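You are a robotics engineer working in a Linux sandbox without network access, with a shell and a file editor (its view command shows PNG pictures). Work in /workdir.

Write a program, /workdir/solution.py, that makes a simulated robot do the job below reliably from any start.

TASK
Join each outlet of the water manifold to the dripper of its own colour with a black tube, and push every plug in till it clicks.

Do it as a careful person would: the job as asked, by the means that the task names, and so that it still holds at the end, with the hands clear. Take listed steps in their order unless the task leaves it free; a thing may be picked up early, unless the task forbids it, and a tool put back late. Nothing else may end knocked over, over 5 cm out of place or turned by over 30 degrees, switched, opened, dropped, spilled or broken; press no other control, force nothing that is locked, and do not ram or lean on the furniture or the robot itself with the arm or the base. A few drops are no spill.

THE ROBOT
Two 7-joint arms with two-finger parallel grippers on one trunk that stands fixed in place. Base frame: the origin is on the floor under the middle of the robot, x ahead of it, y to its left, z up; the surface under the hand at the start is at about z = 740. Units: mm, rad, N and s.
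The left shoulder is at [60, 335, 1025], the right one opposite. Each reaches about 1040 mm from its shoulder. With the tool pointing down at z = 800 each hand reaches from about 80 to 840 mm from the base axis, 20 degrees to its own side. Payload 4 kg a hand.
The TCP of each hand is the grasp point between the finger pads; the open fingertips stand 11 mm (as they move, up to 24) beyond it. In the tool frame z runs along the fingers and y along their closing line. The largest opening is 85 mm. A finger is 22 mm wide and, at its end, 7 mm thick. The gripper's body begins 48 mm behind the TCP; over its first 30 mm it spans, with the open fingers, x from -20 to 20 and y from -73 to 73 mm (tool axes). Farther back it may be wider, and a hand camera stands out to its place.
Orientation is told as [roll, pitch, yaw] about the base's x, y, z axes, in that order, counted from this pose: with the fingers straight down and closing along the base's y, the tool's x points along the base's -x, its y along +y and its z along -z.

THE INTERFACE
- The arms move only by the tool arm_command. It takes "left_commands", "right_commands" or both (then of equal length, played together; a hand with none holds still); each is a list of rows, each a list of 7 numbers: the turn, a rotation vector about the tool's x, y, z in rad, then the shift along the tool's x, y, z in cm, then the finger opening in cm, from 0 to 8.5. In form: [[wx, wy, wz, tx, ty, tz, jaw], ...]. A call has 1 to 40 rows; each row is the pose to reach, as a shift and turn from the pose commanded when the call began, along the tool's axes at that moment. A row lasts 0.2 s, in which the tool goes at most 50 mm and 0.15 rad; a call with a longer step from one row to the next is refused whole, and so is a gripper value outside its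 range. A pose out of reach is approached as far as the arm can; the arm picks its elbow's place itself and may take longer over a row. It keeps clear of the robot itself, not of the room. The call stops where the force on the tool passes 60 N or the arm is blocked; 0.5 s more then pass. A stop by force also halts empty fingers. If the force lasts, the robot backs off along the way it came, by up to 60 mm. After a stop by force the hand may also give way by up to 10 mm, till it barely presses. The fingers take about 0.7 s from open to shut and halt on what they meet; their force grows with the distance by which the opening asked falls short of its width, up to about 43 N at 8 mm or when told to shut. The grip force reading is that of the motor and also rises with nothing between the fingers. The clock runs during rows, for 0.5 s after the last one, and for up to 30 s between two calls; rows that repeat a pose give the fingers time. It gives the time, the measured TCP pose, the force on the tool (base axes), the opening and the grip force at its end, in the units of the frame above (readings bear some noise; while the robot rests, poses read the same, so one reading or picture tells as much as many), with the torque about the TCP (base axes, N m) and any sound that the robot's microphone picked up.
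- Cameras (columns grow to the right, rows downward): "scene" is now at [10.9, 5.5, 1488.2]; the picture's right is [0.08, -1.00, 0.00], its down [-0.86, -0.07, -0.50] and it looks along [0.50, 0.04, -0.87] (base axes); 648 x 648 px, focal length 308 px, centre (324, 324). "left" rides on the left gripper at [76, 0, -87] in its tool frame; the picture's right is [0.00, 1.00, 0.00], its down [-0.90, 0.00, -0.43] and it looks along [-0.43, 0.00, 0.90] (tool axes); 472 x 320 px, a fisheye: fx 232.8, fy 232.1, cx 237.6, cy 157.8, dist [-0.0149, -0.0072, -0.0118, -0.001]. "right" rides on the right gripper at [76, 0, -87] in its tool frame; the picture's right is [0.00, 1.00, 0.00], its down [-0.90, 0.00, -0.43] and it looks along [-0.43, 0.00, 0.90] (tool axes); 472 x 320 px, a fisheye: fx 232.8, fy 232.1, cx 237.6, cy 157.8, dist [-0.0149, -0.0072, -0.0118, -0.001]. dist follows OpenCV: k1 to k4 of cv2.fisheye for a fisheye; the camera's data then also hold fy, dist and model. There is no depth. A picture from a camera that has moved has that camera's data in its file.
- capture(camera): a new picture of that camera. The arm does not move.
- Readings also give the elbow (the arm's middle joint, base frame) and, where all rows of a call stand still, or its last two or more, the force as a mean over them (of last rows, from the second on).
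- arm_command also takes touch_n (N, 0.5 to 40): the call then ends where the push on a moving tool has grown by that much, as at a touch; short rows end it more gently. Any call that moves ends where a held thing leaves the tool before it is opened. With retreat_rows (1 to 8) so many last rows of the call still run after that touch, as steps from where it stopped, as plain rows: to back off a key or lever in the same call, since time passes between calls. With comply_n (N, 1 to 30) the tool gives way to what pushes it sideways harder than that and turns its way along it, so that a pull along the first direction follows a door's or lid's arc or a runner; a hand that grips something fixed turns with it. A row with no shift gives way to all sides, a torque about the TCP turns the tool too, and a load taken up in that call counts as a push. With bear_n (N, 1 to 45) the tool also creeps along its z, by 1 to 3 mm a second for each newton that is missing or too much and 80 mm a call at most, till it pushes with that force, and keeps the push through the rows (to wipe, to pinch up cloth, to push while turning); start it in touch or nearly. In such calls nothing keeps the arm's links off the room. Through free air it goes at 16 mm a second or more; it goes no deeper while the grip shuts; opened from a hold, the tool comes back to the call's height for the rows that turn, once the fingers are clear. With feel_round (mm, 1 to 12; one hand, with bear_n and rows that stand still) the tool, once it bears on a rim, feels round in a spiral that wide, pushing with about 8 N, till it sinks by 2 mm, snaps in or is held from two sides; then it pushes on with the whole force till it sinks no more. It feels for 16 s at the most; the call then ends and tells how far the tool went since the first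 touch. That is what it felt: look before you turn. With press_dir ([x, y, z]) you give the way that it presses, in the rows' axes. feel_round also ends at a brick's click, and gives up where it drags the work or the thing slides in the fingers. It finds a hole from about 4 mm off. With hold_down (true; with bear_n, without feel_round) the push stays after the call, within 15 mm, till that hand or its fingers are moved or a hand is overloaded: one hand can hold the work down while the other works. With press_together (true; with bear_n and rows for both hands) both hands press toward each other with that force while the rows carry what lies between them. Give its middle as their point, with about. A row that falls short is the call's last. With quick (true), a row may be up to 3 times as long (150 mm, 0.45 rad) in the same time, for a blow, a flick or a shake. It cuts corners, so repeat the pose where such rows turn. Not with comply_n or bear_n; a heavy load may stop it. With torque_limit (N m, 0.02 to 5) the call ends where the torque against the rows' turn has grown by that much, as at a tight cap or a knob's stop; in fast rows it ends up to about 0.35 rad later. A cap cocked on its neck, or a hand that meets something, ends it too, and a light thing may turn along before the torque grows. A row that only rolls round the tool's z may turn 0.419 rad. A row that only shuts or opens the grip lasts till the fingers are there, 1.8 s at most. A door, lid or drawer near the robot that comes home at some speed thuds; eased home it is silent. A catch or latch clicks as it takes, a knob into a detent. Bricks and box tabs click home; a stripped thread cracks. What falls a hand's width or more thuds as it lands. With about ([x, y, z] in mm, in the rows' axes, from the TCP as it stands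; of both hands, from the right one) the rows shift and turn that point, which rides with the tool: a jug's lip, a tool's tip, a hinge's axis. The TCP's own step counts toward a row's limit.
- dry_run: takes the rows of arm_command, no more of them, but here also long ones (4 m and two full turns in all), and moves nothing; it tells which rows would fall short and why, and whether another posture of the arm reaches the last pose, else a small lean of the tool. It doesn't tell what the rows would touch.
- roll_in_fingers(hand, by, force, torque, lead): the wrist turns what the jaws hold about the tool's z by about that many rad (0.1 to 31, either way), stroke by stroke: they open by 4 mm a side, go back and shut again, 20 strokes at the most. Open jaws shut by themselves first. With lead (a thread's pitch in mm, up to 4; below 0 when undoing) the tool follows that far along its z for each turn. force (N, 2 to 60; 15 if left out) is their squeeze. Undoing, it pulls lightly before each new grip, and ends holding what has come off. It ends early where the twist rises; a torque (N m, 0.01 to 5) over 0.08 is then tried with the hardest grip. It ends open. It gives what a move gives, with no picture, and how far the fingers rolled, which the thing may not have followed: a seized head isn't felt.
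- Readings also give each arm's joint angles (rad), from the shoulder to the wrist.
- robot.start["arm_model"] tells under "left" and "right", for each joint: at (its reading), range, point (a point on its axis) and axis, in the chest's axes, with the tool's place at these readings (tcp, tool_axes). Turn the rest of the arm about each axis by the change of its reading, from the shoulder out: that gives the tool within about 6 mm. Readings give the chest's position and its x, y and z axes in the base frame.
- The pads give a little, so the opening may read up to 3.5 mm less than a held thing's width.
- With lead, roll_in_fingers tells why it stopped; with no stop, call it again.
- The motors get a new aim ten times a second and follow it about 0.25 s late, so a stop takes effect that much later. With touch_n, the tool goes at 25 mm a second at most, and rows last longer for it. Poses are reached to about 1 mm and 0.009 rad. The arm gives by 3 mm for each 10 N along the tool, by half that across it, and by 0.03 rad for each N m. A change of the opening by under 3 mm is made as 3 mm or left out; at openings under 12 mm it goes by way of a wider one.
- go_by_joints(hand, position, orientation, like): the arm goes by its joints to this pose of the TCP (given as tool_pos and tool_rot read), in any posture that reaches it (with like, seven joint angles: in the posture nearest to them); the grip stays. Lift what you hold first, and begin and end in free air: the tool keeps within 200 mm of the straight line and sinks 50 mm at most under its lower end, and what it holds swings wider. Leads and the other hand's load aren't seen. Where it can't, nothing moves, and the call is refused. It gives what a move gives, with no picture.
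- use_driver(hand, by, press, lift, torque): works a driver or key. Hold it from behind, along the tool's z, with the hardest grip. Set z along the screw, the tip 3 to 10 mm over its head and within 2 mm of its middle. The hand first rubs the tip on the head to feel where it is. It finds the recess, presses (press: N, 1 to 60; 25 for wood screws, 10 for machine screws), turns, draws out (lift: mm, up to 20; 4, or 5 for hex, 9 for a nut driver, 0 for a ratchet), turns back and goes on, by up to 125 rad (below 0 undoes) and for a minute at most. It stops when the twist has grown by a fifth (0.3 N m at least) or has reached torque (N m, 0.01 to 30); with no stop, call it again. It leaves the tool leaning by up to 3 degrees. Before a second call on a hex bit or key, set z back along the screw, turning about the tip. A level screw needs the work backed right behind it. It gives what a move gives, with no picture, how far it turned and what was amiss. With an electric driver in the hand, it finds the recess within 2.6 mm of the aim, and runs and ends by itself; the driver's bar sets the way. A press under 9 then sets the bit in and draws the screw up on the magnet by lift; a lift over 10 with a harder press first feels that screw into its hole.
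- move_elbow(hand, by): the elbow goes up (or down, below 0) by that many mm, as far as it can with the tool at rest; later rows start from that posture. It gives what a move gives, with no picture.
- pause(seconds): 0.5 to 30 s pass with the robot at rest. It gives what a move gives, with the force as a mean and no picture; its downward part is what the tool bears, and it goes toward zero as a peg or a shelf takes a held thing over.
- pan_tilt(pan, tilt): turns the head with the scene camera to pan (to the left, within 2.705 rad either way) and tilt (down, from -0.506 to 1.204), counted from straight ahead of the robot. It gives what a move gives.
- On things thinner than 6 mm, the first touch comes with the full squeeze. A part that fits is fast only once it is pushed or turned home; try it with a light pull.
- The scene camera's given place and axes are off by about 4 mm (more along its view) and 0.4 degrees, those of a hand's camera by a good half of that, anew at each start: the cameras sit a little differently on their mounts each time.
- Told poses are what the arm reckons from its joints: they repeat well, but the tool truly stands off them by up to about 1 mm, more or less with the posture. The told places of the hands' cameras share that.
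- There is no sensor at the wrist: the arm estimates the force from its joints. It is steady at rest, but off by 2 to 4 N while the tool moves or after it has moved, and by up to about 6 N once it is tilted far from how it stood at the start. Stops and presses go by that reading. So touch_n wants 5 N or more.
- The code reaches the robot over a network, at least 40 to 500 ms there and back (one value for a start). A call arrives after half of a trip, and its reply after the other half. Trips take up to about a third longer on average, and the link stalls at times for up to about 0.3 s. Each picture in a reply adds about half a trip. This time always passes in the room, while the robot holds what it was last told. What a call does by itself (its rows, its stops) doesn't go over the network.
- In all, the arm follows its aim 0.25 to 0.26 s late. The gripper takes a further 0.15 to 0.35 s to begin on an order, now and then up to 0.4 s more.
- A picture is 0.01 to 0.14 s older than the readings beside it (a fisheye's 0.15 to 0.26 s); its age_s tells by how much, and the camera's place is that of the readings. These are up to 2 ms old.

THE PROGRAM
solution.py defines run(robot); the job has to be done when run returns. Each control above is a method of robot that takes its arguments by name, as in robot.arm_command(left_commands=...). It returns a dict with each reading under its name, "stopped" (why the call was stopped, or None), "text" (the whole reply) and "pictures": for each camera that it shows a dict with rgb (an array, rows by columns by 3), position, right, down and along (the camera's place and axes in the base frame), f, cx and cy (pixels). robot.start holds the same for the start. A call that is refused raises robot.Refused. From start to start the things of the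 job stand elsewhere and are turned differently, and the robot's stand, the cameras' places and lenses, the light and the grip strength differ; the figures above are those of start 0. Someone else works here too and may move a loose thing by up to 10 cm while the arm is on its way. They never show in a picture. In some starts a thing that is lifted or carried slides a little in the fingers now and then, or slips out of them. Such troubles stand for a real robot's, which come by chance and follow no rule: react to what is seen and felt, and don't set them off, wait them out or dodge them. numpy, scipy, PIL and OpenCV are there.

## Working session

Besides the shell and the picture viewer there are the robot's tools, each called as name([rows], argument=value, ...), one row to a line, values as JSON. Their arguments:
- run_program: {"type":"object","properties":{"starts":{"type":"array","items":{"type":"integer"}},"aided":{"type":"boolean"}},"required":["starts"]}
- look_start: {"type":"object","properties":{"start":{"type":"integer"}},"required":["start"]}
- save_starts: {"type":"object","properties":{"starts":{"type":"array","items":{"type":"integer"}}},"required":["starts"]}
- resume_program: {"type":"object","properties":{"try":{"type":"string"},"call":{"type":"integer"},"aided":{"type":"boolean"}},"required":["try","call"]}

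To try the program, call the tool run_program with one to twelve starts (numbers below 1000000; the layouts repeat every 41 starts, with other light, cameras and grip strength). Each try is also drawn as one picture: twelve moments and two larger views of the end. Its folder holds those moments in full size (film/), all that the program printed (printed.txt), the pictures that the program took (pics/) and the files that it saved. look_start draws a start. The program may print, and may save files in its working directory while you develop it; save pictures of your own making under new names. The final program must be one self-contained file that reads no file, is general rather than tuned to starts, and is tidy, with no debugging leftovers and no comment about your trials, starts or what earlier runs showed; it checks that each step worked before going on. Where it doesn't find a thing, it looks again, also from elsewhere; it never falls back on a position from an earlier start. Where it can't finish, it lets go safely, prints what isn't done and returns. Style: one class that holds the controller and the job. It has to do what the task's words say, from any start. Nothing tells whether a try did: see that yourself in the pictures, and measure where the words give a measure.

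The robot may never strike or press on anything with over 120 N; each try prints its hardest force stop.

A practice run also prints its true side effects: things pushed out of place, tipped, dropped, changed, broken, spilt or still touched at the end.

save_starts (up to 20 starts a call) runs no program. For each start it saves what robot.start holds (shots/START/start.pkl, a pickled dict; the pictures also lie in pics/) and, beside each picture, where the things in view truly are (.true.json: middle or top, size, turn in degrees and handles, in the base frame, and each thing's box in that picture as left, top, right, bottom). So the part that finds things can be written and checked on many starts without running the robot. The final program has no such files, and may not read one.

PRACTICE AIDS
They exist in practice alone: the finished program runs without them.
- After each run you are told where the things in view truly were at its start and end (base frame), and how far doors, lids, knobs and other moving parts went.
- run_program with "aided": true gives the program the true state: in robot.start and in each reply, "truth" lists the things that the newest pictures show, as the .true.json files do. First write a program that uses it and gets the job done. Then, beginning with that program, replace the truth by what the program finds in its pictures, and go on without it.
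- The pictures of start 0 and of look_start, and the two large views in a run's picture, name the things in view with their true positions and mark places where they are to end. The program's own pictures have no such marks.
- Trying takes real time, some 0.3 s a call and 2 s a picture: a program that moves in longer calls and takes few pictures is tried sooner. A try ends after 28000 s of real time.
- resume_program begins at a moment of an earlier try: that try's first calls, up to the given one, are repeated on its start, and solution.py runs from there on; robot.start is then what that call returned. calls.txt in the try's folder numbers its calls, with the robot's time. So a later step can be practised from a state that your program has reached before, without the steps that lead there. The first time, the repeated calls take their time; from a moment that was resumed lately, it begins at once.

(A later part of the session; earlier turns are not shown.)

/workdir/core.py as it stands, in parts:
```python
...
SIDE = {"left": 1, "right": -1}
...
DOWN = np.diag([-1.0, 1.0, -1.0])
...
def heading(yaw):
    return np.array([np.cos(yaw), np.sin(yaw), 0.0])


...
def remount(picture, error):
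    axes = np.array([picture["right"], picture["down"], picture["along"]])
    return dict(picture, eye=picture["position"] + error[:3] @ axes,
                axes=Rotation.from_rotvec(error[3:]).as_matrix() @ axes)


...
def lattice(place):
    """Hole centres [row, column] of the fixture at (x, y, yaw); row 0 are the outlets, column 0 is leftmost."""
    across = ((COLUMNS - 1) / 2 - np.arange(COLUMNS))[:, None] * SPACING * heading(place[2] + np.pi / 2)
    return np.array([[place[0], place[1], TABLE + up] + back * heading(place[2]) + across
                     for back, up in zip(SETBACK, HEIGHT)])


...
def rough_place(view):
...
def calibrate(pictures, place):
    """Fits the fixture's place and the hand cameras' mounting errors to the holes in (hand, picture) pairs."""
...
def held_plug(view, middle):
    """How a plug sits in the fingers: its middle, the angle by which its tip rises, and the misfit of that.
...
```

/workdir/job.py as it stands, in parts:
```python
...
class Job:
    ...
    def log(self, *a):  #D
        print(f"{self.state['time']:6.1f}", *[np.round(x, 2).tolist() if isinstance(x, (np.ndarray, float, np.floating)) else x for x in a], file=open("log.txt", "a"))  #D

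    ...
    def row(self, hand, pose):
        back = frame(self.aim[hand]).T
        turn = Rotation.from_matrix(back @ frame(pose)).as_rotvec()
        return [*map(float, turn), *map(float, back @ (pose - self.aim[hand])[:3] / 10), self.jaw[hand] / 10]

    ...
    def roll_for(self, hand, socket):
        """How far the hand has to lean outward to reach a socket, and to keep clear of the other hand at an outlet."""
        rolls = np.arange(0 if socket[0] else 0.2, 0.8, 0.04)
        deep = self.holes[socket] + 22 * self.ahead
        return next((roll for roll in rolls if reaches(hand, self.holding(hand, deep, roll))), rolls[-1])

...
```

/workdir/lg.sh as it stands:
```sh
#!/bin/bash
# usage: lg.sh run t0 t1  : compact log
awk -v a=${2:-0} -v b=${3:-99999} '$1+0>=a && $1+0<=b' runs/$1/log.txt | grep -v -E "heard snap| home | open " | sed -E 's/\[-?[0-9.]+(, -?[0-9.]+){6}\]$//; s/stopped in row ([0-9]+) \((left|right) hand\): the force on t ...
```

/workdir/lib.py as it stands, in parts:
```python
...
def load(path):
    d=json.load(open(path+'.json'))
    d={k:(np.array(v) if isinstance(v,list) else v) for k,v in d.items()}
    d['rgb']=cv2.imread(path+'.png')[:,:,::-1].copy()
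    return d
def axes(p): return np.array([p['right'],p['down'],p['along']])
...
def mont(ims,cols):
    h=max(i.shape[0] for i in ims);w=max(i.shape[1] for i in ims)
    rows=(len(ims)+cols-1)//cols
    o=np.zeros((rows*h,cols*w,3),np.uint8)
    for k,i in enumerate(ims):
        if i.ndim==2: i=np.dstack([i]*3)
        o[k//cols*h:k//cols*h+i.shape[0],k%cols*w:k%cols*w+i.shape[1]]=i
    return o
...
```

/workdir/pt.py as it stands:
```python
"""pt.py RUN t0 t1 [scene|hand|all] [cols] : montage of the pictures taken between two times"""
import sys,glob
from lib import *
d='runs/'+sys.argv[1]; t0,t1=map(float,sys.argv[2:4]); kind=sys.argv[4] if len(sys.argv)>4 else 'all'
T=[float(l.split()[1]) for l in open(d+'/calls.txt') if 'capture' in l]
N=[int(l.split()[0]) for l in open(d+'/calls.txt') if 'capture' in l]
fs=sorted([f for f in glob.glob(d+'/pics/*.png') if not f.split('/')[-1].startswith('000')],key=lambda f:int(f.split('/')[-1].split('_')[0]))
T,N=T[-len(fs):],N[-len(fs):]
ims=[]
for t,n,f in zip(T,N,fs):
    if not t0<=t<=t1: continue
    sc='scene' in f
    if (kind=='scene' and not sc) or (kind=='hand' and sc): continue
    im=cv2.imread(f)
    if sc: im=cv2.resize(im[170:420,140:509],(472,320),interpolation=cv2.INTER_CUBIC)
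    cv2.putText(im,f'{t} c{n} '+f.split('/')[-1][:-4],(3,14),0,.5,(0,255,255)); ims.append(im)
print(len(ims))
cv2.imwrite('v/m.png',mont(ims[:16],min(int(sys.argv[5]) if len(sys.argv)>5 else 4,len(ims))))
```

resume_program(try="022_start27", call=63, aided=true)

```text
start 27: the program ran to its end; ended at 158 s after 19 calls; force stops 0; side effects: drip tube a is still touched; drip tube b is still touched; picture: runs/026_start27/film.png
truly, at the start (base frame, mm): drip tube middle [574.0, 293.0, 743.0]; tube plug middle [470.0, 274.0, 747.0], turned -68.0 degrees; tube plug middle [486.0, 235.0, 747.0], turned -68.0 degrees; drip tube middle [511.0, 96.0, 743.0]; tube plug middle [413.0, 151.0, 747.0], turned -110.0 degrees; tube plug middle [410.0, 97.0, 747.0], turned -108.0 degrees; drip tube middle [594.0, 33.0, 745.0]; tube plug middle [488.0, 64.0, 751.0], turned -95.0 degrees; tube plug middle [495.0, 1.0, 747.0], turned -88.0 degrees; drip tube middle [553.0, -89.0, 745.0]; tube plug middle [449.0, -100.0, 747.0], turned -73.0 degrees; tube plug middle [456.0, -128.0, 748.0], turned -78.0 degrees; drip tube middle [485.0, -128.0, 743.0]; tube plug middle [381.0, -153.0, 747.0], turned -64.0 degrees; tube plug middle [401.0, -190.0, 747.0], turned -69.0 degrees; drip tube middle [542.0, -268.0, 743.0]
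truly, at the end (base frame, mm): drip tube middle [574.0, 293.0, 743.0]; tube plug middle [470.0, 274.0, 747.0], turned -68.0 degrees; tube plug middle [486.0, 235.0, 747.0], turned -68.0 degrees; drip tube middle [506.0, 99.0, 743.0]; tube plug middle [414.0, 151.0, 747.0], turned -109.0 degrees; tube plug middle [400.0, 109.0, 747.0], turned -107.0 degrees; drip tube middle [504.0, 148.0, 827.0]; tube plug middle [554.0, 259.0, 902.0], turned 108.0 degrees; tube plug middle [595.0, 59.0, 773.0], turned 89.0 degrees; drip tube middle [553.0, -89.0, 745.0]; tube plug middle [449.0, -100.0, 747.0], turned -73.0 degrees; tube plug middle [456.0, -128.0, 748.0], turned -78.0 degrees; drip tube middle [485.0, -128.0, 743.0]; tube plug middle [381.0, -152.0, 747.0], turned -64.0 degrees; tube plug middle [401.0, -190.0, 747.0], turned -69.0 degrees; drip tube middle [542.0, -268.0, 743.0]
right [603.4  58.  775. ] ([-7.9, -1.0, 2.0], 95)
3 [ 1.4  0.  -0.6] [-0.002  0.003 -0.001] [-2.4 -3.1  1.8] [ 0.23 -0.01  0.03] [0. 0.] ([2.1, -1.0, 1.0], 95) 
7 [ 1.7  0.7 -0.8] [-0.002  0.01   0.001] [-7.6 -3.3  2.5] [ 0.11 -0.02  0.17] [-0.5  1. ] ([2.1, 0.0, 1.0], 95) 
11 [ 1.7  0.8 -0.9] [-0.006  0.013  0.002] [-13.3  -4.3   2.4] [ 0.15 -0.1   0.14] [-1.7  2.5] ([2.1, 0.0, 1.0], 94) 
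15 [ 2.6  1.1 -2.6] [0.002 0.014 0.005] [-15.2  -1.9  -1.4] [0.3  0.08 0.05] [-3.2  4. ] ([3.1, 0.0, -1.0], 94) 
19 [ 2.9  1.2 -2.8] [-0.002  0.015  0.007] [-18.9   0.7  -4.6] [0.11 0.24 0.15] [-4.7  6.2] ([3.1, 1.0, -1.0], 94) 
23 [ 2.8  1.3 -3. ] [-0.     0.008  0.007] [-23.    1.1  -5.6] [0.21 0.41 0.21] [-5.8  7.9] ([3.1, 1.0, -1.0], 95) 
27 [ 8.6  1.6 -3.6] [-0.     0.003 -0.003] [-18.    5.1  -9.6] [0.1  0.55 0.22] [-7.   9.5] ([9.1, 1.0, -2.0], 94) 
31 [10.4  1.5 -3.4] [-0.     0.005 -0.002] [-20.9   5.7  -8.9] [-0.02  0.41  0.17] [-7.9 10.7] ([11.1, 1.0, -2.0], 93) 
35 [11.8  1.3 -3.3] [-0.     0.005  0.008] [-24.2   6.   -8.2] [0.08 0.39 0.24] [-8.5 11.8] ([12.1, 1.0, -2.0], 93) snap
```

```bash
cd /workdir && python3 - <<'P'
import json,re,glob,numpy as np
exec(open('core.py').read()); exec(open('job.py').read())
F=json.load(open('fix.json'))
print(type(F), list(F.items())[:2] if isinstance(F,dict) else F[:2])
L=[]
for f in sorted(glob.glob('runs/022_start*/log.txt')):
    prev=None
    lines=open(f).read().split('\n')
    for i,l in enumerate(lines):
        if ' gauge ' in l and float(l.split()[-1])<25: L.append(float(l.split()[-2]))
print(np.sort(L).round(2).tolist())
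class R: start={}
j=Job(R())
for x in (505,555,605,655):
  for y in (-105,-55,-5,45,95):
    j.place=np.array([x,y,0.]); j.holes=lattice(j.place); j.ahead=heading(0)
    out=[]
    for lean in (0,0.1):
      j.lean={h:lean for h in SIDE}
      out.append([round(float(j.roll_for(h,s)),2) for h,s in (('left',(0,4)),('right',(0,1)),('left',(1,3)),('right',(1,2)),('left',(1,0)))])
    print(x,y,out)
P
```

```text
<class 'dict'> [('0', [562.9114734321261, -1.1368086397885153, -0.010053532080157824, 75.9720867337817, 68.55902214816952]), ('1', [657.3708640595486, -3.2706115023055387, 0.0049109579001447605, 75.61905456217399, 69.29004825641643])]
[-0.33, -0.33, -0.31, -0.29, -0.28, -0.22, -0.22, -0.22, -0.19, -0.14, -0.13, -0.08, -0.08, -0.06, -0.06, -0.05, -0.05, -0.05, -0.04, -0.04, -0.03, -0.03, -0.03, -0.03, -0.03, -0.03, -0.02, -0.02, -0.02, -0.02, -0.02, -0.02, -0.02, -0.02, -0.02, -0.02, -0.02, -0.02, -0.02, -0.02, -0.02, -0.01, -0.01, -0.01, -0.01, -0.01, -0.01, -0.01, -0.01, -0.01, -0.01, -0.01, -0.01, -0.01, -0.01, -0.01, -0.01, -0.01, -0.01, -0.01, -0.01, 0.0, -0.0, 0.0, -0.0, -0.0, 0.0, 0.0, 0.0, 0.0, -0.0, 0.0, -0.0, -0.0, 0.0, 0.0, 0.0, 0.0, -0.0, 0.0, 0.01, 0.01, 0.01, 0.01, 0.01, 0.01, 0.01, 0.01, 0.02, 0.02, 0.02, 0.02, 0.02, 0.02, 0.02, 0.03, 0.03, 0.03, 0.03, 0.03, 0.03, 0.03, 0.03, 0.03, 0.03, 0.04, 0.04, 0.04, 0.04, 0.04, 0.05, 0.05, 0.05, 0.05, 0.05, 0.06, 0.06, 0.07, 0.07, 0.07, 0.08, 0.08, 0.08, 0.08, 0.08, 0.09, 0.1, 0.1, 0.11, 0.12, 0.14, 0.14, 0.15, 0.16, 0.17, 0.18, 0.18, 0.18, 0.2, 0.22, 0.23, 0.23, 0.23, 0.23]
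505 -105 [[0.2, 0.2, 0.04, 0.0, 0.0], [0.2, 0.2, 0.12, 0.0, 0.0]]
505 -55 [[0.2, 0.2, 0.0, 0.0, 0.0], [0.2, 0.2, 0.0, 0.0, 0.0]]
505 -5 [[0.2, 0.2, 0.0, 0.0, 0.0], [0.2, 0.2, 0.0, 0.0, 0.0]]
505 45 [[0.2, 0.2, 0.0, 0.0, 0.0], [0.2, 0.2, 0.0, 0.0, 0.0]]
505 95 [[0.2, 0.2, 0.0, 0.0, 0.0], [0.2, 0.2, 0.0, 0.12, 0.0]]
555 -105 [[0.2, 0.2, 0.2, 0.0, 0.0], [0.24, 0.2, 0.32, 0.0, 0.0]]
555 -55 [[0.2, 0.2, 0.04, 0.0, 0.0], [0.2, 0.2, 0.2, 0.0, 0.0]]
555 -5 [[0.2, 0.2, 0.0, 0.0, 0.0], [0.2, 0.2, 0.04, 0.0, 0.0]]
555 45 [[0.2, 0.2, 0.0, 0.04, 0.0], [0.2, 0.2, 0.0, 0.16, 0.0]]
555 95 [[0.2, 0.2, 0.0, 0.16, 0.0], [0.2, 0.2, 0.0, 0.32, 0.0]]
605 -105 [[0.32, 0.2, 0.44, 0.0, 0.0], [0.44, 0.2, 0.6, 0.0, 0.0]]
605 -55 [[0.2, 0.2, 0.28, 0.0, 0.0], [0.28, 0.2, 0.48, 0.16, 0.0]]
605 -5 [[0.2, 0.2, 0.12, 0.12, 0.0], [0.2, 0.2, 0.32, 0.28, 0.0]]
605 45 [[0.2, 0.2, 0.0, 0.24, 0.0], [0.2, 0.24, 0.2, 0.44, 0.0]]
605 95 [[0.2, 0.28, 0.0, 0.4, 0.0], [0.2, 0.4, 0.04, 0.56, 0.0]]
655 -105 [[0.52, 0.2, 0.72, 0.12, 0.08], [0.68, 0.2, 0.76, 0.48, 0.44]]
655 -55 [[0.36, 0.2, 0.6, 0.28, 0.0], [0.52, 0.2, 0.76, 0.6, 0.32]]
655 -5 [[0.2, 0.2, 0.44, 0.4, 0.0], [0.36, 0.32, 0.76, 0.72, 0.2]]
655 45 [[0.2, 0.32, 0.32, 0.56, 0.0], [0.2, 0.48, 0.6, 0.76, 0.04]]
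655 95 [[0.2, 0.48, 0.16, 0.72, 0.0], [0.2, 0.68, 0.48, 0.76, 0.0]]
```

```bash
cd /workdir && python3 - <<'P'
import json,collections
F=json.load(open('fix.json'))
C=collections.defaultdict(list)
for k,v in F.items(): C[(int(round((v[0]-505)/50)*50+505),int(round((v[1]+5)/50)*50-5))].append(int(k))
for k in sorted(C): print(k,C[k])
P
for s in 3 9; do grep -E "gauge|line up|pick|unplug" runs/022_start$s/log.txt | awk '/gauge/{if($NF<25) printf "g%s:%s ", substr($3,1,1), $(NF-1)} /pick/{printf "[pick %s] ", $3} /line up/{printf "%s%s; ", $5,$6} /unplug/{printf "UNPLUG "}'; echo; done
```

```text
(505, -105) [6]
(505, -5) [23]
(505, 45) [24]
(555, -105) [5, 8]
(555, -55) [4, 20]
(555, -5) [0, 12, 19, 21]
(555, 95) [28]
(605, -105) [9]
(605, -55) [17, 27]
(605, 45) [10, 11]
(605, 95) [2, 15]
(655, -55) [18, 25]
(655, -5) [1, 16, 26]
(655, 45) [3, 7, 13, 22]
(655, 95) [14]
[pick right] [pick left] [pick right] gl:0.02 (0,4); gr:-0.01 (1,5); [pick right] [pick left] gl:0.01 (0,2); gr:-0.03 (1,4); [pick left] [pick right] gl:0.03 (0,0); gr:-0.02 (1,2); [pick left] [pick right] gr:-0.19 (0,1); gl:0.23 (1,0); gl:0.22 (1,0); gl:0.23 (1,0); UNPLUG (0,1); [pick left] [pick left] gr:-0.08 (0,1); gl:-0.29 gl:-0.28 (1,0); [pick left] [pick right] gr:-0.01 (0,3); gl:0.02 (1,1); [pick right] [pick left] gr:-0.01 (0,5); gl:0.01 (1,3); 
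[pick right] [pick left] gr:-0.0 (0,1); gl:-0.01 (1,0); [pick right] [pick left] gr:-0.01 (0,3); gl:-0.01 (1,1); [pick left] [pick right] gr:0.0 (0,5); gl:-0.01 (1,3); [pick left] [pick right] [pick left] gl:0.14 (0,4); gl:0.2 (0,4); gl:0.23 (0,4); [pick left] gl:0.12 (0,4); gr:0.23 (1,5); [pick left] [pick left] 
```

```bash
cd /workdir && cat t_held_data.py lib.py | head -70
```

```text
import glob,re,pickle
from lib import *
exec(open('core.py').read())
out=[]
for d in sorted(glob.glob('runs/018_start*')):
    s=int(d.split('start')[1])
    st=pickle.load(open(f'shots/{s}/start.pkl','rb'))
    rel={}
    for h in SIDE:
        p=st['pictures'][h]; R=Rot.from_euler('xyz',st[h+'_tool_rot']).as_matrix()@DOWN
        rel[h]=(R.T@(np.array(p['position'])-st[h+'_tool_pos']), axes(p)@R)
    fs=sorted(glob.glob(d+'/pics/*.png'),key=lambda f:int(f.split('/')[-1].split('_')[0]))[3:]
    caps=[float(l.split()[1]) for l in open(d+'/calls.txt') if 'capture' in l]
    assert len(caps)==len(fs),(len(caps),len(fs))
    P=[(f.split('_')[-1][:-4],load(f[:-4]),t,f) for f,t in zip(fs,caps)]
    place=rough_place(remount(P[0][1],np.zeros(6)))
    place,mounts,_,_=calibrate([(h,p) for h,p,_,_ in P[1:7]],place)
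    k=7
    for l in open(d+'/printed.txt'):
        m=re.match(r'\s*([\d.]+)\s+TRUTH (.*) (left|right) \[(.*?)\] [\d.]+ tilt (\d+)',l)
        if not m: continue
        t=float(m[1]);h=m[3]
        while not(P[k][0]==h and P[k][2]>=t-0.05): k+=1
        v=remount(P[k][1],mounts[h]); f=P[k][3]; k+=1
        if m[2] not in('lifted','after taut','lined up'): continue
        p=P[k-1][1]
        R=axes(p).T@rel[h][1]; tcp=p['position']-R@rel[h][0]
        v=dict(v,eye=(v['eye']-tcp)@R,axes=v['axes']@R)
        out.append((f,m[2],v,np.array(eval(m[4])),int(m[5])-90))
pickle.dump(out,open('held.pkl','wb'));print(len(out),rel)
import numpy as np, cv2, json, pickle
from scipy.spatial.transform import Rotation as Rot
np.set_printoptions(suppress=True,precision=2,linewidth=200)
def load(path):
    d=json.load(open(path+'.json'))
    d={k:(np.array(v) if isinstance(v,list) else v) for k,v in d.items()}
    d['rgb']=cv2.imread(path+'.png')[:,:,::-1].copy()
    return d
def axes(p): return np.array([p['right'],p['down'],p['along']])
def proj(p,X):
    q=(np.asarray(X,float)-p['position'])@axes(p).T
    if 'dist' in p:
        r=np.hypot(q[...,0],q[...,1])+1e-9;t=np.arctan2(r,q[...,2]);k=p['dist']
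        td=t*(1+k[0]*t**2+k[1]*t**4+k[2]*t**6+k[3]*t**8)
        return np.stack([p['cx']+p['f']*td*q[...,0]/r,p['cy']+p['fy']*td*q[...,1]/r],-1)
    return np.stack([p['cx']+p['f']*q[...,0]/q[...,2],p['cy']+p['f']*q[...,1]/q[...,2]],-1)
def ray(p,uv):
    uv=np.asarray(uv,float)
    x=(uv[...,0]-p['cx'])/p['f'];y=(uv[...,1]-p['cy'])/p.get('fy',p['f'])
    if 'dist' in p:
        td=np.hypot(x,y)+1e-12;t=td.copy();k=p['dist']
        for _ in range(10): t=td/(1+k[0]*t**2+k[1]*t**4+k[2]*t**6+k[3]*t**8)
        d=np.stack([np.sin(t)*x/td,np.sin(t)*y/td,np.cos(t)],-1)
    else:
        d=np.stack([x,y,np.ones_like(x)],-1);d/=np.linalg.norm(d,axis=-1,keepdims=True)
    return d@axes(p)
def tri(obs):
    A=np.zeros((3,3));b=np.zeros(3)
    for p,uv in obs:
        d=ray(p,uv);M=np.eye(3)-np.outer(d,d);A+=M;b+=M@p['position']
    return np.linalg.solve(A,b)
def onz(p,uv,z):
    d=ray(p,uv);return p['position']+d*((z-p['position'][2])/d[...,2])[...,None]
def mont(ims,cols):
    h=max(i.shape[0] for i in ims);w=max(i.shape[1] for i in ims)
    rows=(len(ims)+cols-1)//cols
    o=np.zeros((rows*h,cols*w,3),np.uint8)
    for k,i in enumerate(ims):
        if i.ndim==2: i=np.dstack([i]*3)
        o[k//cols*h:k//cols*h+i.shape[0],k%cols*w:k%cols*w+i.shape[1]]=i
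```

```bash
cd /workdir && cat > t_gauge_data.py <<'P'
import glob,re,pickle,sys
from lib import *
exec(open('core.py').read())
out=[]
for d in sorted(glob.glob('runs/022_start*')):
    s=int(d.split('start')[1])
    st=pickle.load(open(f'shots/{s}/start.pkl','rb'))
    rel={}
    for h in SIDE:
        p=st['pictures'][h]; R=Rot.from_euler('xyz',st[h+'_tool_rot']).as_matrix()@DOWN
        rel[h]=(R.T@(np.array(p['position'])-st[h+'_tool_pos']), axes(p)@R)
    fs=sorted(glob.glob(d+'/pics/*.png'),key=lambda f:int(f.split('/')[-1].split('_')[0]))[3:]
    caps=[float(l.split()[1]) for l in open(d+'/calls.txt') if 'capture' in l]
    if len(caps)!=len(fs): print(d,len(caps),len(fs))
    P=[(f.split('_')[-1][:-4],f,t) for f,t in zip(fs,caps)]
    place=rough_place(remount(load(P[0][1][:-4]),np.zeros(6)))
    place,mounts,_,_=calibrate([(h,load(f[:-4])) for h,f,_ in P[1:7]],place)
    seq=None
    for l in open(d+'/log.txt'):
        m=re.match(r'\s*([\d.]+)\s+gauge (left|right)',l)
        if not m:
            if 'short' not in l: seq=None
            continue
        t=float(m[1]);h=m[2]
        c=[f for hh,f,tt in P if hh==h and t-0.05<=tt<t+1.5]
        if not c: continue
        p=load(c[0][:-4]); v=remount(p,mounts[h])
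        R=axes(p).T@rel[h][1]; tcp=p['position']-R@rel[h][0]
        v=dict(v,eye=(v['eye']-tcp)@R,axes=v['axes']@R)
        if seq is None: seq=[]; out.append((s,t,h,seq))
        seq.append(v)
pickle.dump(out,open('gauge.pkl','wb'));print(len(out))
P
python3 t_gauge_data.py && cat > t_gauge.py <<'P'
import pickle
from lib import *
exec(open('core.py').read())
D=pickle.load(open('gauge.pkl','rb'))
ims=[];n=0
for s,t,h,seq in D:
    if len(seq)<3 or (s==24 and 200<t<900): continue
    acc=0;r=[];row=[]
    for v in seq:
        acc=np.maximum(acc,v['rgb'])
        m,rise,q=held_plug(dict(v,rgb=acc),np.array([-5,0,18.7])); r.append(f'{rise:.2f}/{m[2]:.1f}/{q:.0f}')
        row.append(v['rgb'][150:250,205:270,::-1])
    print(s,t,h[0],*r)
    row+= [row[0]*0]*(4-len(row))+[acc[150:250,205:270,::-1]]
    ims.append(cv2.resize(np.hstack(row),None,fx=1.8,fy=1.8))
cv2.imwrite('v/m.png',mont(ims[:18],3))
P
python3 t_gauge.py
```

```text
162
10 114.7 l 0.60/18.7/55 0.39/18.8/54 0.01/19.3/9
19 552.2 r 0.04/19.2/56 0.05/19.7/11 0.04/19.7/9
19 745.2 r -0.03/18.3/34 -0.02/18.4/18 -0.02/18.4/12
20 200.4 l 0.00/19.1/23 -0.00/19.1/14 -0.00/19.1/11
20 321.7 r 0.60/18.1/68 -0.00/18.7/24 -0.00/18.7/11 -0.00/18.7/10
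24 176.3 l 0.03/19.1/46 0.02/19.1/19 0.02/19.1/13
24 190.2 l 0.03/19.1/37 0.02/19.1/18 0.02/19.1/15
24 1156.9 r -0.05/18.6/34 -0.05/18.6/22 -0.05/18.6/10
24 1254.1 r 0.06/19.2/29 -0.00/18.8/20 -0.02/18.7/11
27 127.9 r 0.10/17.2/67 0.11/17.7/34 0.12/17.7/32 0.10/17.6/30
27 880.5 r 0.20/18.1/159 0.09/19.5/47 0.10/19.5/40
3 367.4 l 0.59/18.6/70 -0.02/19.0/33 -0.03/19.0/20 -0.03/19.0/21
4 171.5 r 0.07/19.3/49 0.09/19.5/14 0.09/19.6/12 0.08/19.6/10
4 207.4 r 0.10/20.6/40 0.10/20.7/11 0.11/20.6/10 0.11/20.7/10
5 102.4 r -0.03/18.5/36 -0.03/18.6/31 -0.01/18.9/16 -0.01/19.0/10
5 632.5 r 0.02/18.9/37 -0.01/18.8/29 -0.03/18.7/9
6 110.5 r -0.11/18.2/55 -0.06/18.5/38 -0.03/18.8/7
6 155.9 l 0.05/18.9/35 0.02/18.7/26 0.02/18.8/18
9 407.6 r -0.01/19.3/32 0.01/19.4/15 0.02/19.6/8
```

View /workdir/v/m.png

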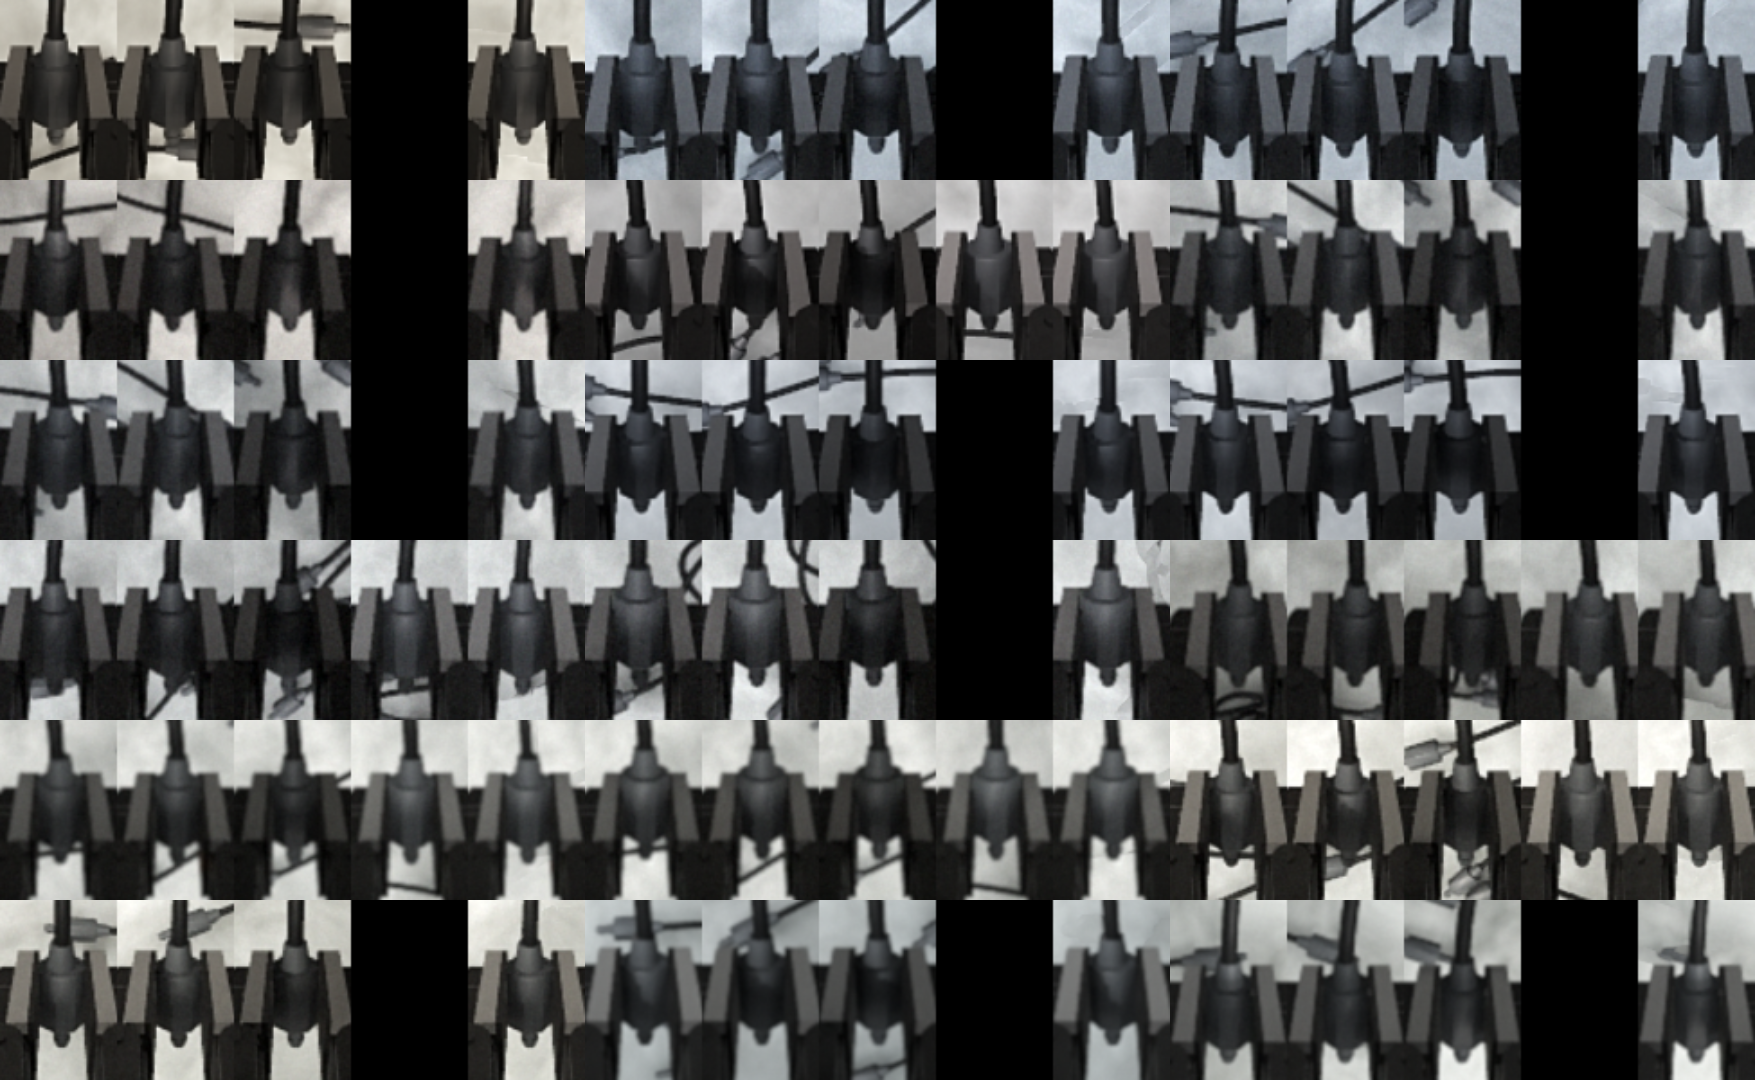

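```bash
cd /workdir && python3 - <<'P'
import numpy as np
exec(open('core.py').read()); exec(open('job.py').read().replace("+ 22 * self.ahead","+ 38 * self.ahead + [0,0,10]"))
class R: start={}
j=Job(R())
for x,y in ((555,-105),(605,-105),(605,95),(655,-105),(655,-55),(655,45),(655,95)):
    j.place=np.array([x,y,0.]); j.holes=lattice(j.place); j.ahead=heading(0)
    out=[]
    for lean in (0,-0.12,-0.24):
      j.lean={h:lean for h in SIDE}
      out.append([round(float(j.roll_for(h,s)),2) for h,s in (('left',(0,4)),('right',(0,1)),('left',(1,3)),('right',(1,2)),('left',(1,0)))])
    print(x,y,out)
P
./lg.sh 022_start6 880 1100 170 | grep -v -E "push|gauge"; python3 pt.py 022_start6 890 960
```

```text
555 -105 [[0.2, 0.2, 0.28, 0.0, 0.0], [0.2, 0.2, 0.12, 0.0, 0.0], [0.2, 0.2, 0.0, 0.0, 0.0]]
605 -105 [[0.36, 0.2, 0.52, 0.0, 0.0], [0.24, 0.2, 0.32, 0.0, 0.0], [0.2, 0.2, 0.16, 0.0, 0.0]]
605 95 [[0.2, 0.32, 0.0, 0.48, 0.0], [0.2, 0.2, 0.0, 0.28, 0.0], [0.2, 0.2, 0.0, 0.12, 0.0]]
655 -105 [[0.6, 0.2, 0.76, 0.32, 0.24], [0.4, 0.2, 0.6, 0.0, 0.0], [0.28, 0.2, 0.36, 0.0, 0.0]]
655 -55 [[0.44, 0.2, 0.72, 0.44, 0.12], [0.24, 0.2, 0.44, 0.12, 0.0], [0.2, 0.2, 0.24, 0.0, 0.0]]
655 45 [[0.2, 0.4, 0.44, 0.68, 0.0], [0.2, 0.24, 0.16, 0.4, 0.0], [0.2, 0.2, 0.0, 0.2, 0.0]]
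655 95 [[0.2, 0.56, 0.32, 0.76, 0.0], [0.2, 0.36, 0.0, 0.56, 0.0], [0.2, 0.24, 0.0, 0.36, 0.0]]
 882.2 line up right (1,2) [540.81,-67.62,863.05,0.0,-0.02,-0.0]
 899.1   feel [6.47,0.46,-3.98] [-0.01,0.05,-0.0] [-1.7,-0.5,-0.2] stopped in row 2 (right hand): it sank and bears again,or is held from two sides; the commanded pose is
 906.9 state ['left','right'] [] []
 915.2 state ['left'] [] []
 915.2 unplug left (0,2)
 919.2 line up left (0,2) [490.13,-63.74,793.13,-0.2,0.0,-0.0]
 930.5 heard pop
 930.5   pull [-24.72,-0.4,0.27] [1.9,-2.2,0.3] 14.8
 932.3 state [] ['left'] []
 934.7   short left [340.49,247.5,1140.0,0.0,0.0,1.57] [118.11,-286.1,-203.6,-0.14,-0.01,-1.18] stopped in row 5 (left hand): the force on the tool passed its limit at 63
 934.7 comb
 936.3   short left [429.3,55.7,1160.0,-0.07,-0.0,2.55] [37.9,-89.4,-213.5,0.03,0.12,-2.14] stopped in row 5 (left hand): the arm was blocked; the commanded pose is no [1
 936.3   short right [409.8,-307.1,1076.0,0.0,0.0,-1.57] [10.3,-57.6,-85.9,0.0,0.0,-0.0] stopped in row 5 (left hand): the arm was blocked; the commanded pose is no [0.0,
 942.5   short left [421.16,92.78,1106.75,-0.01,0.04,3.37] [55.24,-113.88,-167.15,0.02,0.17,-1.78] stopped in row 11 (left hand): the arm was blocked; the commanded pose 
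 942.5   short right [406.03,-342.06,1101.44,0.0,0.0,-1.57] [8.17,-121.04,-65.84,0.0,0.0,-0.0] stopped in row 11 (left hand): the arm was blocked; the commanded pose is n
 942.5 state [] ['left'] []
 943.8   short left [340.49,330.0,1140.0,0.0,0.0,1.57] [131.01,-352.7,-202.8,0.0,0.2,0.0] stopped in row 3 (left hand): the force on the tool passed its limit at 61  [14.
 943.8 comb
 945.2   short left [423.83,92.43,1166.67,0.0,0.07,3.67] [50.87,-116.23,-232.37,0.16,0.11,-2.1] stopped in row 5 (left hand): the arm was blocked; the commanded pose is n
 945.2   short right [404.73,-321.33,1101.33,0.0,0.0,-1.57] [10.07,-142.57,-83.83,0.0,0.0,-0.0] stopped in row 5 (left hand): the arm was blocked; the commanded pose is n
 950.8   short left [409.22,129.25,1150.82,0.02,0.02,4.34] [81.18,-144.85,-219.52,0.17,0.18,-1.87] stopped in row 8 (left hand): the arm was blocked; the commanded pose i
 950.8   short right [401.74,-297.27,1135.91,0.0,0.0,-1.57] [9.96,-239.33,-81.11,0.0,0.0,0.0] stopped in row 8 (left hand): the arm was blocked; the commanded pose is no 
 950.8 state [] ['left'] []
 952.0   short left [340.49,330.0,1140.0,0.0,0.0,1.57] [142.81,-349.2,-206.9,0.17,0.21,0.77] stopped in row 3 (left hand): the force on the tool passed its limit at 60  [
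 952.0 comb
 953.4   short left [416.66,116.16,1172.0,0.03,0.04,4.24] [69.84,-137.26,-243.7,0.21,0.04,-1.88] stopped in row 5 (left hand): the arm was blocked; the commanded pose is 
 953.4   short right [402.1,-307.7,1121.6,0.0,0.0,-1.57] [9.5,-230.1,-93.4,0.0,0.0,-0.0] stopped in row 5 (left hand): the arm was blocked; the commanded pose is no [1.9,
 958.8   short left [400.0,150.0,1180.0,0.0,0.0,4.71] [99.8,-160.1,-245.7,0.26,0.1,-1.69] stopped in row 7 (left hand): the arm was blocked; the commanded pose is no [12.
 958.8   short right [400.0,-250.0,1152.0,0.0,0.0,-1.57] [9.4,-335.6,-88.8,0.0,0.0,0.0] stopped in row 7 (left hand): the arm was blocked; the commanded pose is no [1.9,1
 958.8 state [] ['left'] []
 960.6   short left [340.49,247.5,1140.0,0.0,0.0,1.57] [139.51,-273.2,-213.7,0.2,0.09,0.91] stopped in row 7 (left hand): the arm was blocked; the commanded pose is no [1
 960.6 comb
 962.1   short left [412.63,122.26,1173.68,0.03,0.01,4.36] [74.07,-148.26,-246.08,0.2,-0.05,-1.85] stopped in row 5 (left hand): the arm was blocked; the commanded pose i
 962.1   short right [401.25,-303.53,1128.0,0.0,0.0,-1.57] [6.65,-284.97,-97.1,0.0,0.0,-0.0] stopped in row 5 (left hand): the arm was blocked; the commanded pose is no [
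 967.3   short left [400.0,150.0,1180.0,0.0,0.0,4.71] [100.1,-160.1,-244.5,0.24,0.02,-1.57] stopped in row 7 (left hand): the arm was blocked; the commanded pose is no [1
 967.3   short right [400.0,-250.0,1152.0,0.0,0.0,-1.57] [6.9,-369.6,-85.7,0.0,-0.0,0.0] stopped in row 7 (left hand): the arm was blocked; the commanded pose is no [2.1,
 967.3 state [] ['left'] []
 969.2   short left [340.49,220.0,1140.0,0.0,0.0,1.57] [141.21,-246.5,-211.7,0.18,0.04,0.98] stopped in row 7 (left hand): the arm was blocked; the commanded pose is no [
 969.2 comb
 970.7   short left [404.81,139.62,1177.65,0.01,0.0,4.59] [82.19,-168.42,-248.05,0.18,-0.11,-2.0] stopped in row 5 (left hand): the arm was blocked; the commanded pose is
 970.7   short right [400.26,-271.86,1143.06,-0.0,-0.0,-1.57] [5.14,-351.14,-111.16,-0.0,-0.0,-0.01] stopped in row 5 (left hand): the arm was blocked; the commanded pose
 976.0   short left [400.0,150.0,1180.0,0.0,0.0,4.71] [100.8,-160.6,-243.5,0.21,-0.03,-1.51] stopped in row 7 (left hand): the arm was blocked; the commanded pose is no [
 976.0   short right [400.0,-250.0,1152.0,0.0,0.0,-1.57] [4.4,-393.2,-83.7,-0.0,-0.01,-0.0] stopped in row 7 (left hand): the arm was blocked; the commanded pose is no [-
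 976.0 state [] ['left'] []
 978.6 heard pop,thud
 978.6   short left [340.49,220.0,1140.0,0.0,0.0,1.57] [52.81,-221.9,-63.6,0.07,-0.02,0.55] stopped in row 10 (left hand): the held thing left the tool; the commanded  [2
 978.6 state [] [] ['left']
 978.6 put down left [393.3,-1.9,1076.4,0.07,-0.02,2.13] 0.0
 981.6 state [] [] []
 996.5 survey [(401,-43,5.3),(390,31,5.5),(403,-238,3.4)]
1012.9 pick right [403.08,-238.48,1.25] []
1012.9 state [] [] []
1032.3 survey [(390,31,5.5),(422,-115,1.8),(401,-42,5.3),(403,-238,7.5)]
1041.8 pick right [421.76,-115.05,5.24] []
1041.8 state [] [] []
1046.2 survey [(402,-53,2.7)]
1056.6 pick right [401.98,-53.45,4.74] []
1056.6 state [] [] []
1065.5 survey [(404,-241,7.7),(396,77,5.1)]
1074.8 pick left [395.77,76.81,8.14] []
1074.8 state [] [] []
1088.9 survey [(390,31,5.3),(422,-115,6.0),(403,-238,7.5),(407,-53,7.2),(396,77,9.2)]
1099.2 pick left [390.26,30.92,1.29] []
1099.2 state [] [] []
7
```

View /workdir/v/m.png

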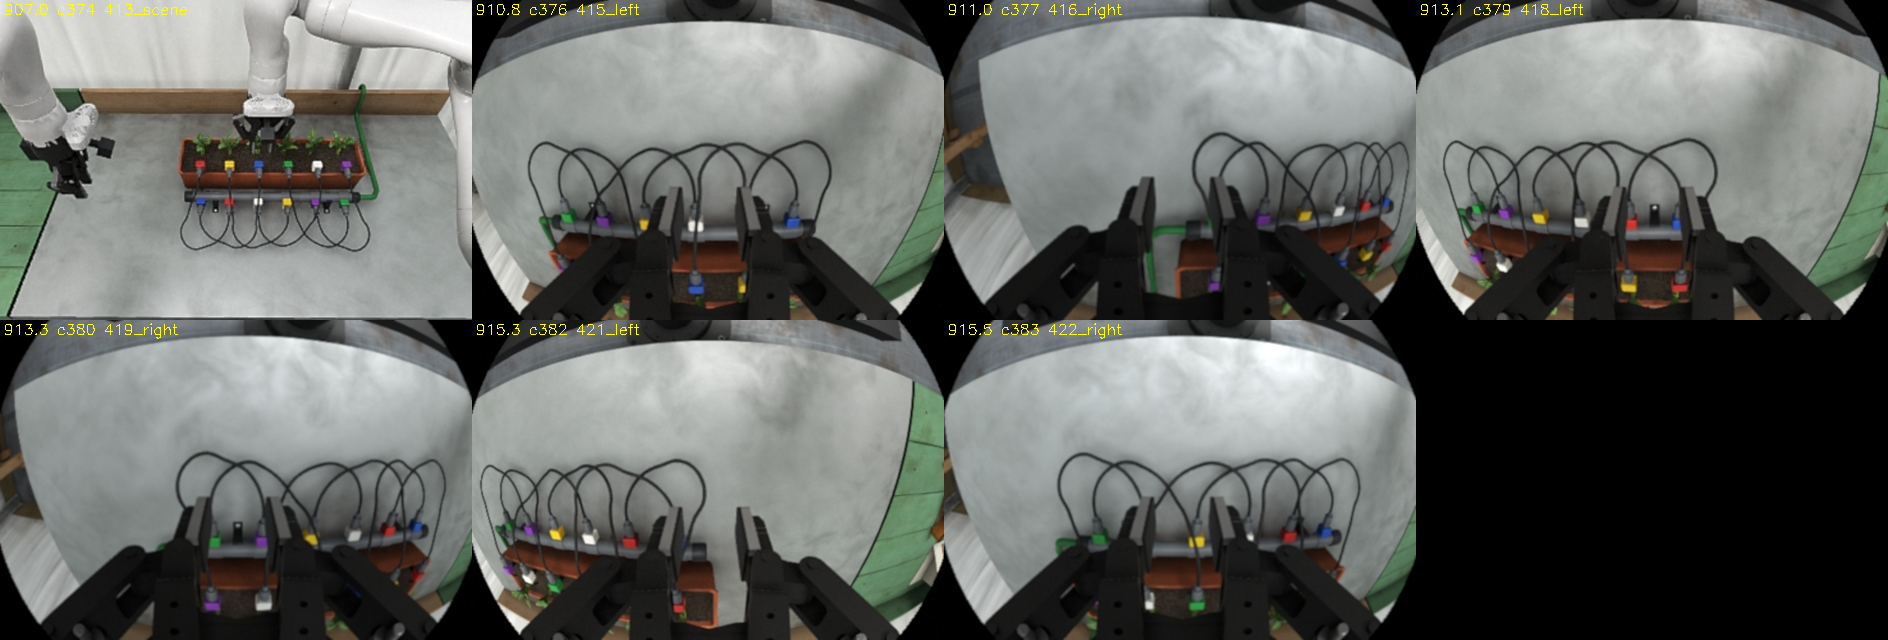

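```bash
cd /workdir && ./lg.sh 022_start9 470 700 190 | grep -v -E "push|gauge|state"; python3 pt.py 022_start9 500 640
```

```text
 470.6   feel [6.53,-1.14,-1.7] [-0.38,0.05,0.02] [-0.3,-1.0,-2.3] stopped in row 2 (left hand): it sank and bears again,or is held from two sides; the commanded pose is now the measured one
 481.2 survey [(514,-355,3.6),(386,-343,3.6),(378,-303,3.6),(525,80,2.4),(529,38,6.0),(517,-313,3.0)]
 494.7 pick left [524.99,79.81,3.22] [[-1.45,0.66,-0.0]]
 499.2   grasp [0.17,0.06,-0.6,0.0,0.0,-0.0] 14.8 [1.4,0.3,-0.8]
 526.3 spot [423.39,0.0] 77.81 curl -30.0
 540.3 landed [([404.05,135.55,4.05],0.0,4.2)]
 540.3 comb
 565.8   combed [3.2,0.2,2.3] 6.5 14.8
 583.8 spot [423.39,30.0] 76.82 curl 0.0
 597.5 landed [([364.65,141.27,4.82],0.0,3.7)]
 597.5 comb
 622.9   combed [2.8,1.0,1.0] 6.5 14.8
 640.9 spot [413.39,-30.0] 76.4 curl 0.0
 655.2 landed [([351.3,74.92,4.88],27.0,3.8)]
 655.2 comb
 680.9   combed [2.9,0.5,0.6] 6.0 14.8
 698.9 spot [423.39,-60.0] 75.37 curl 0.0
14
```

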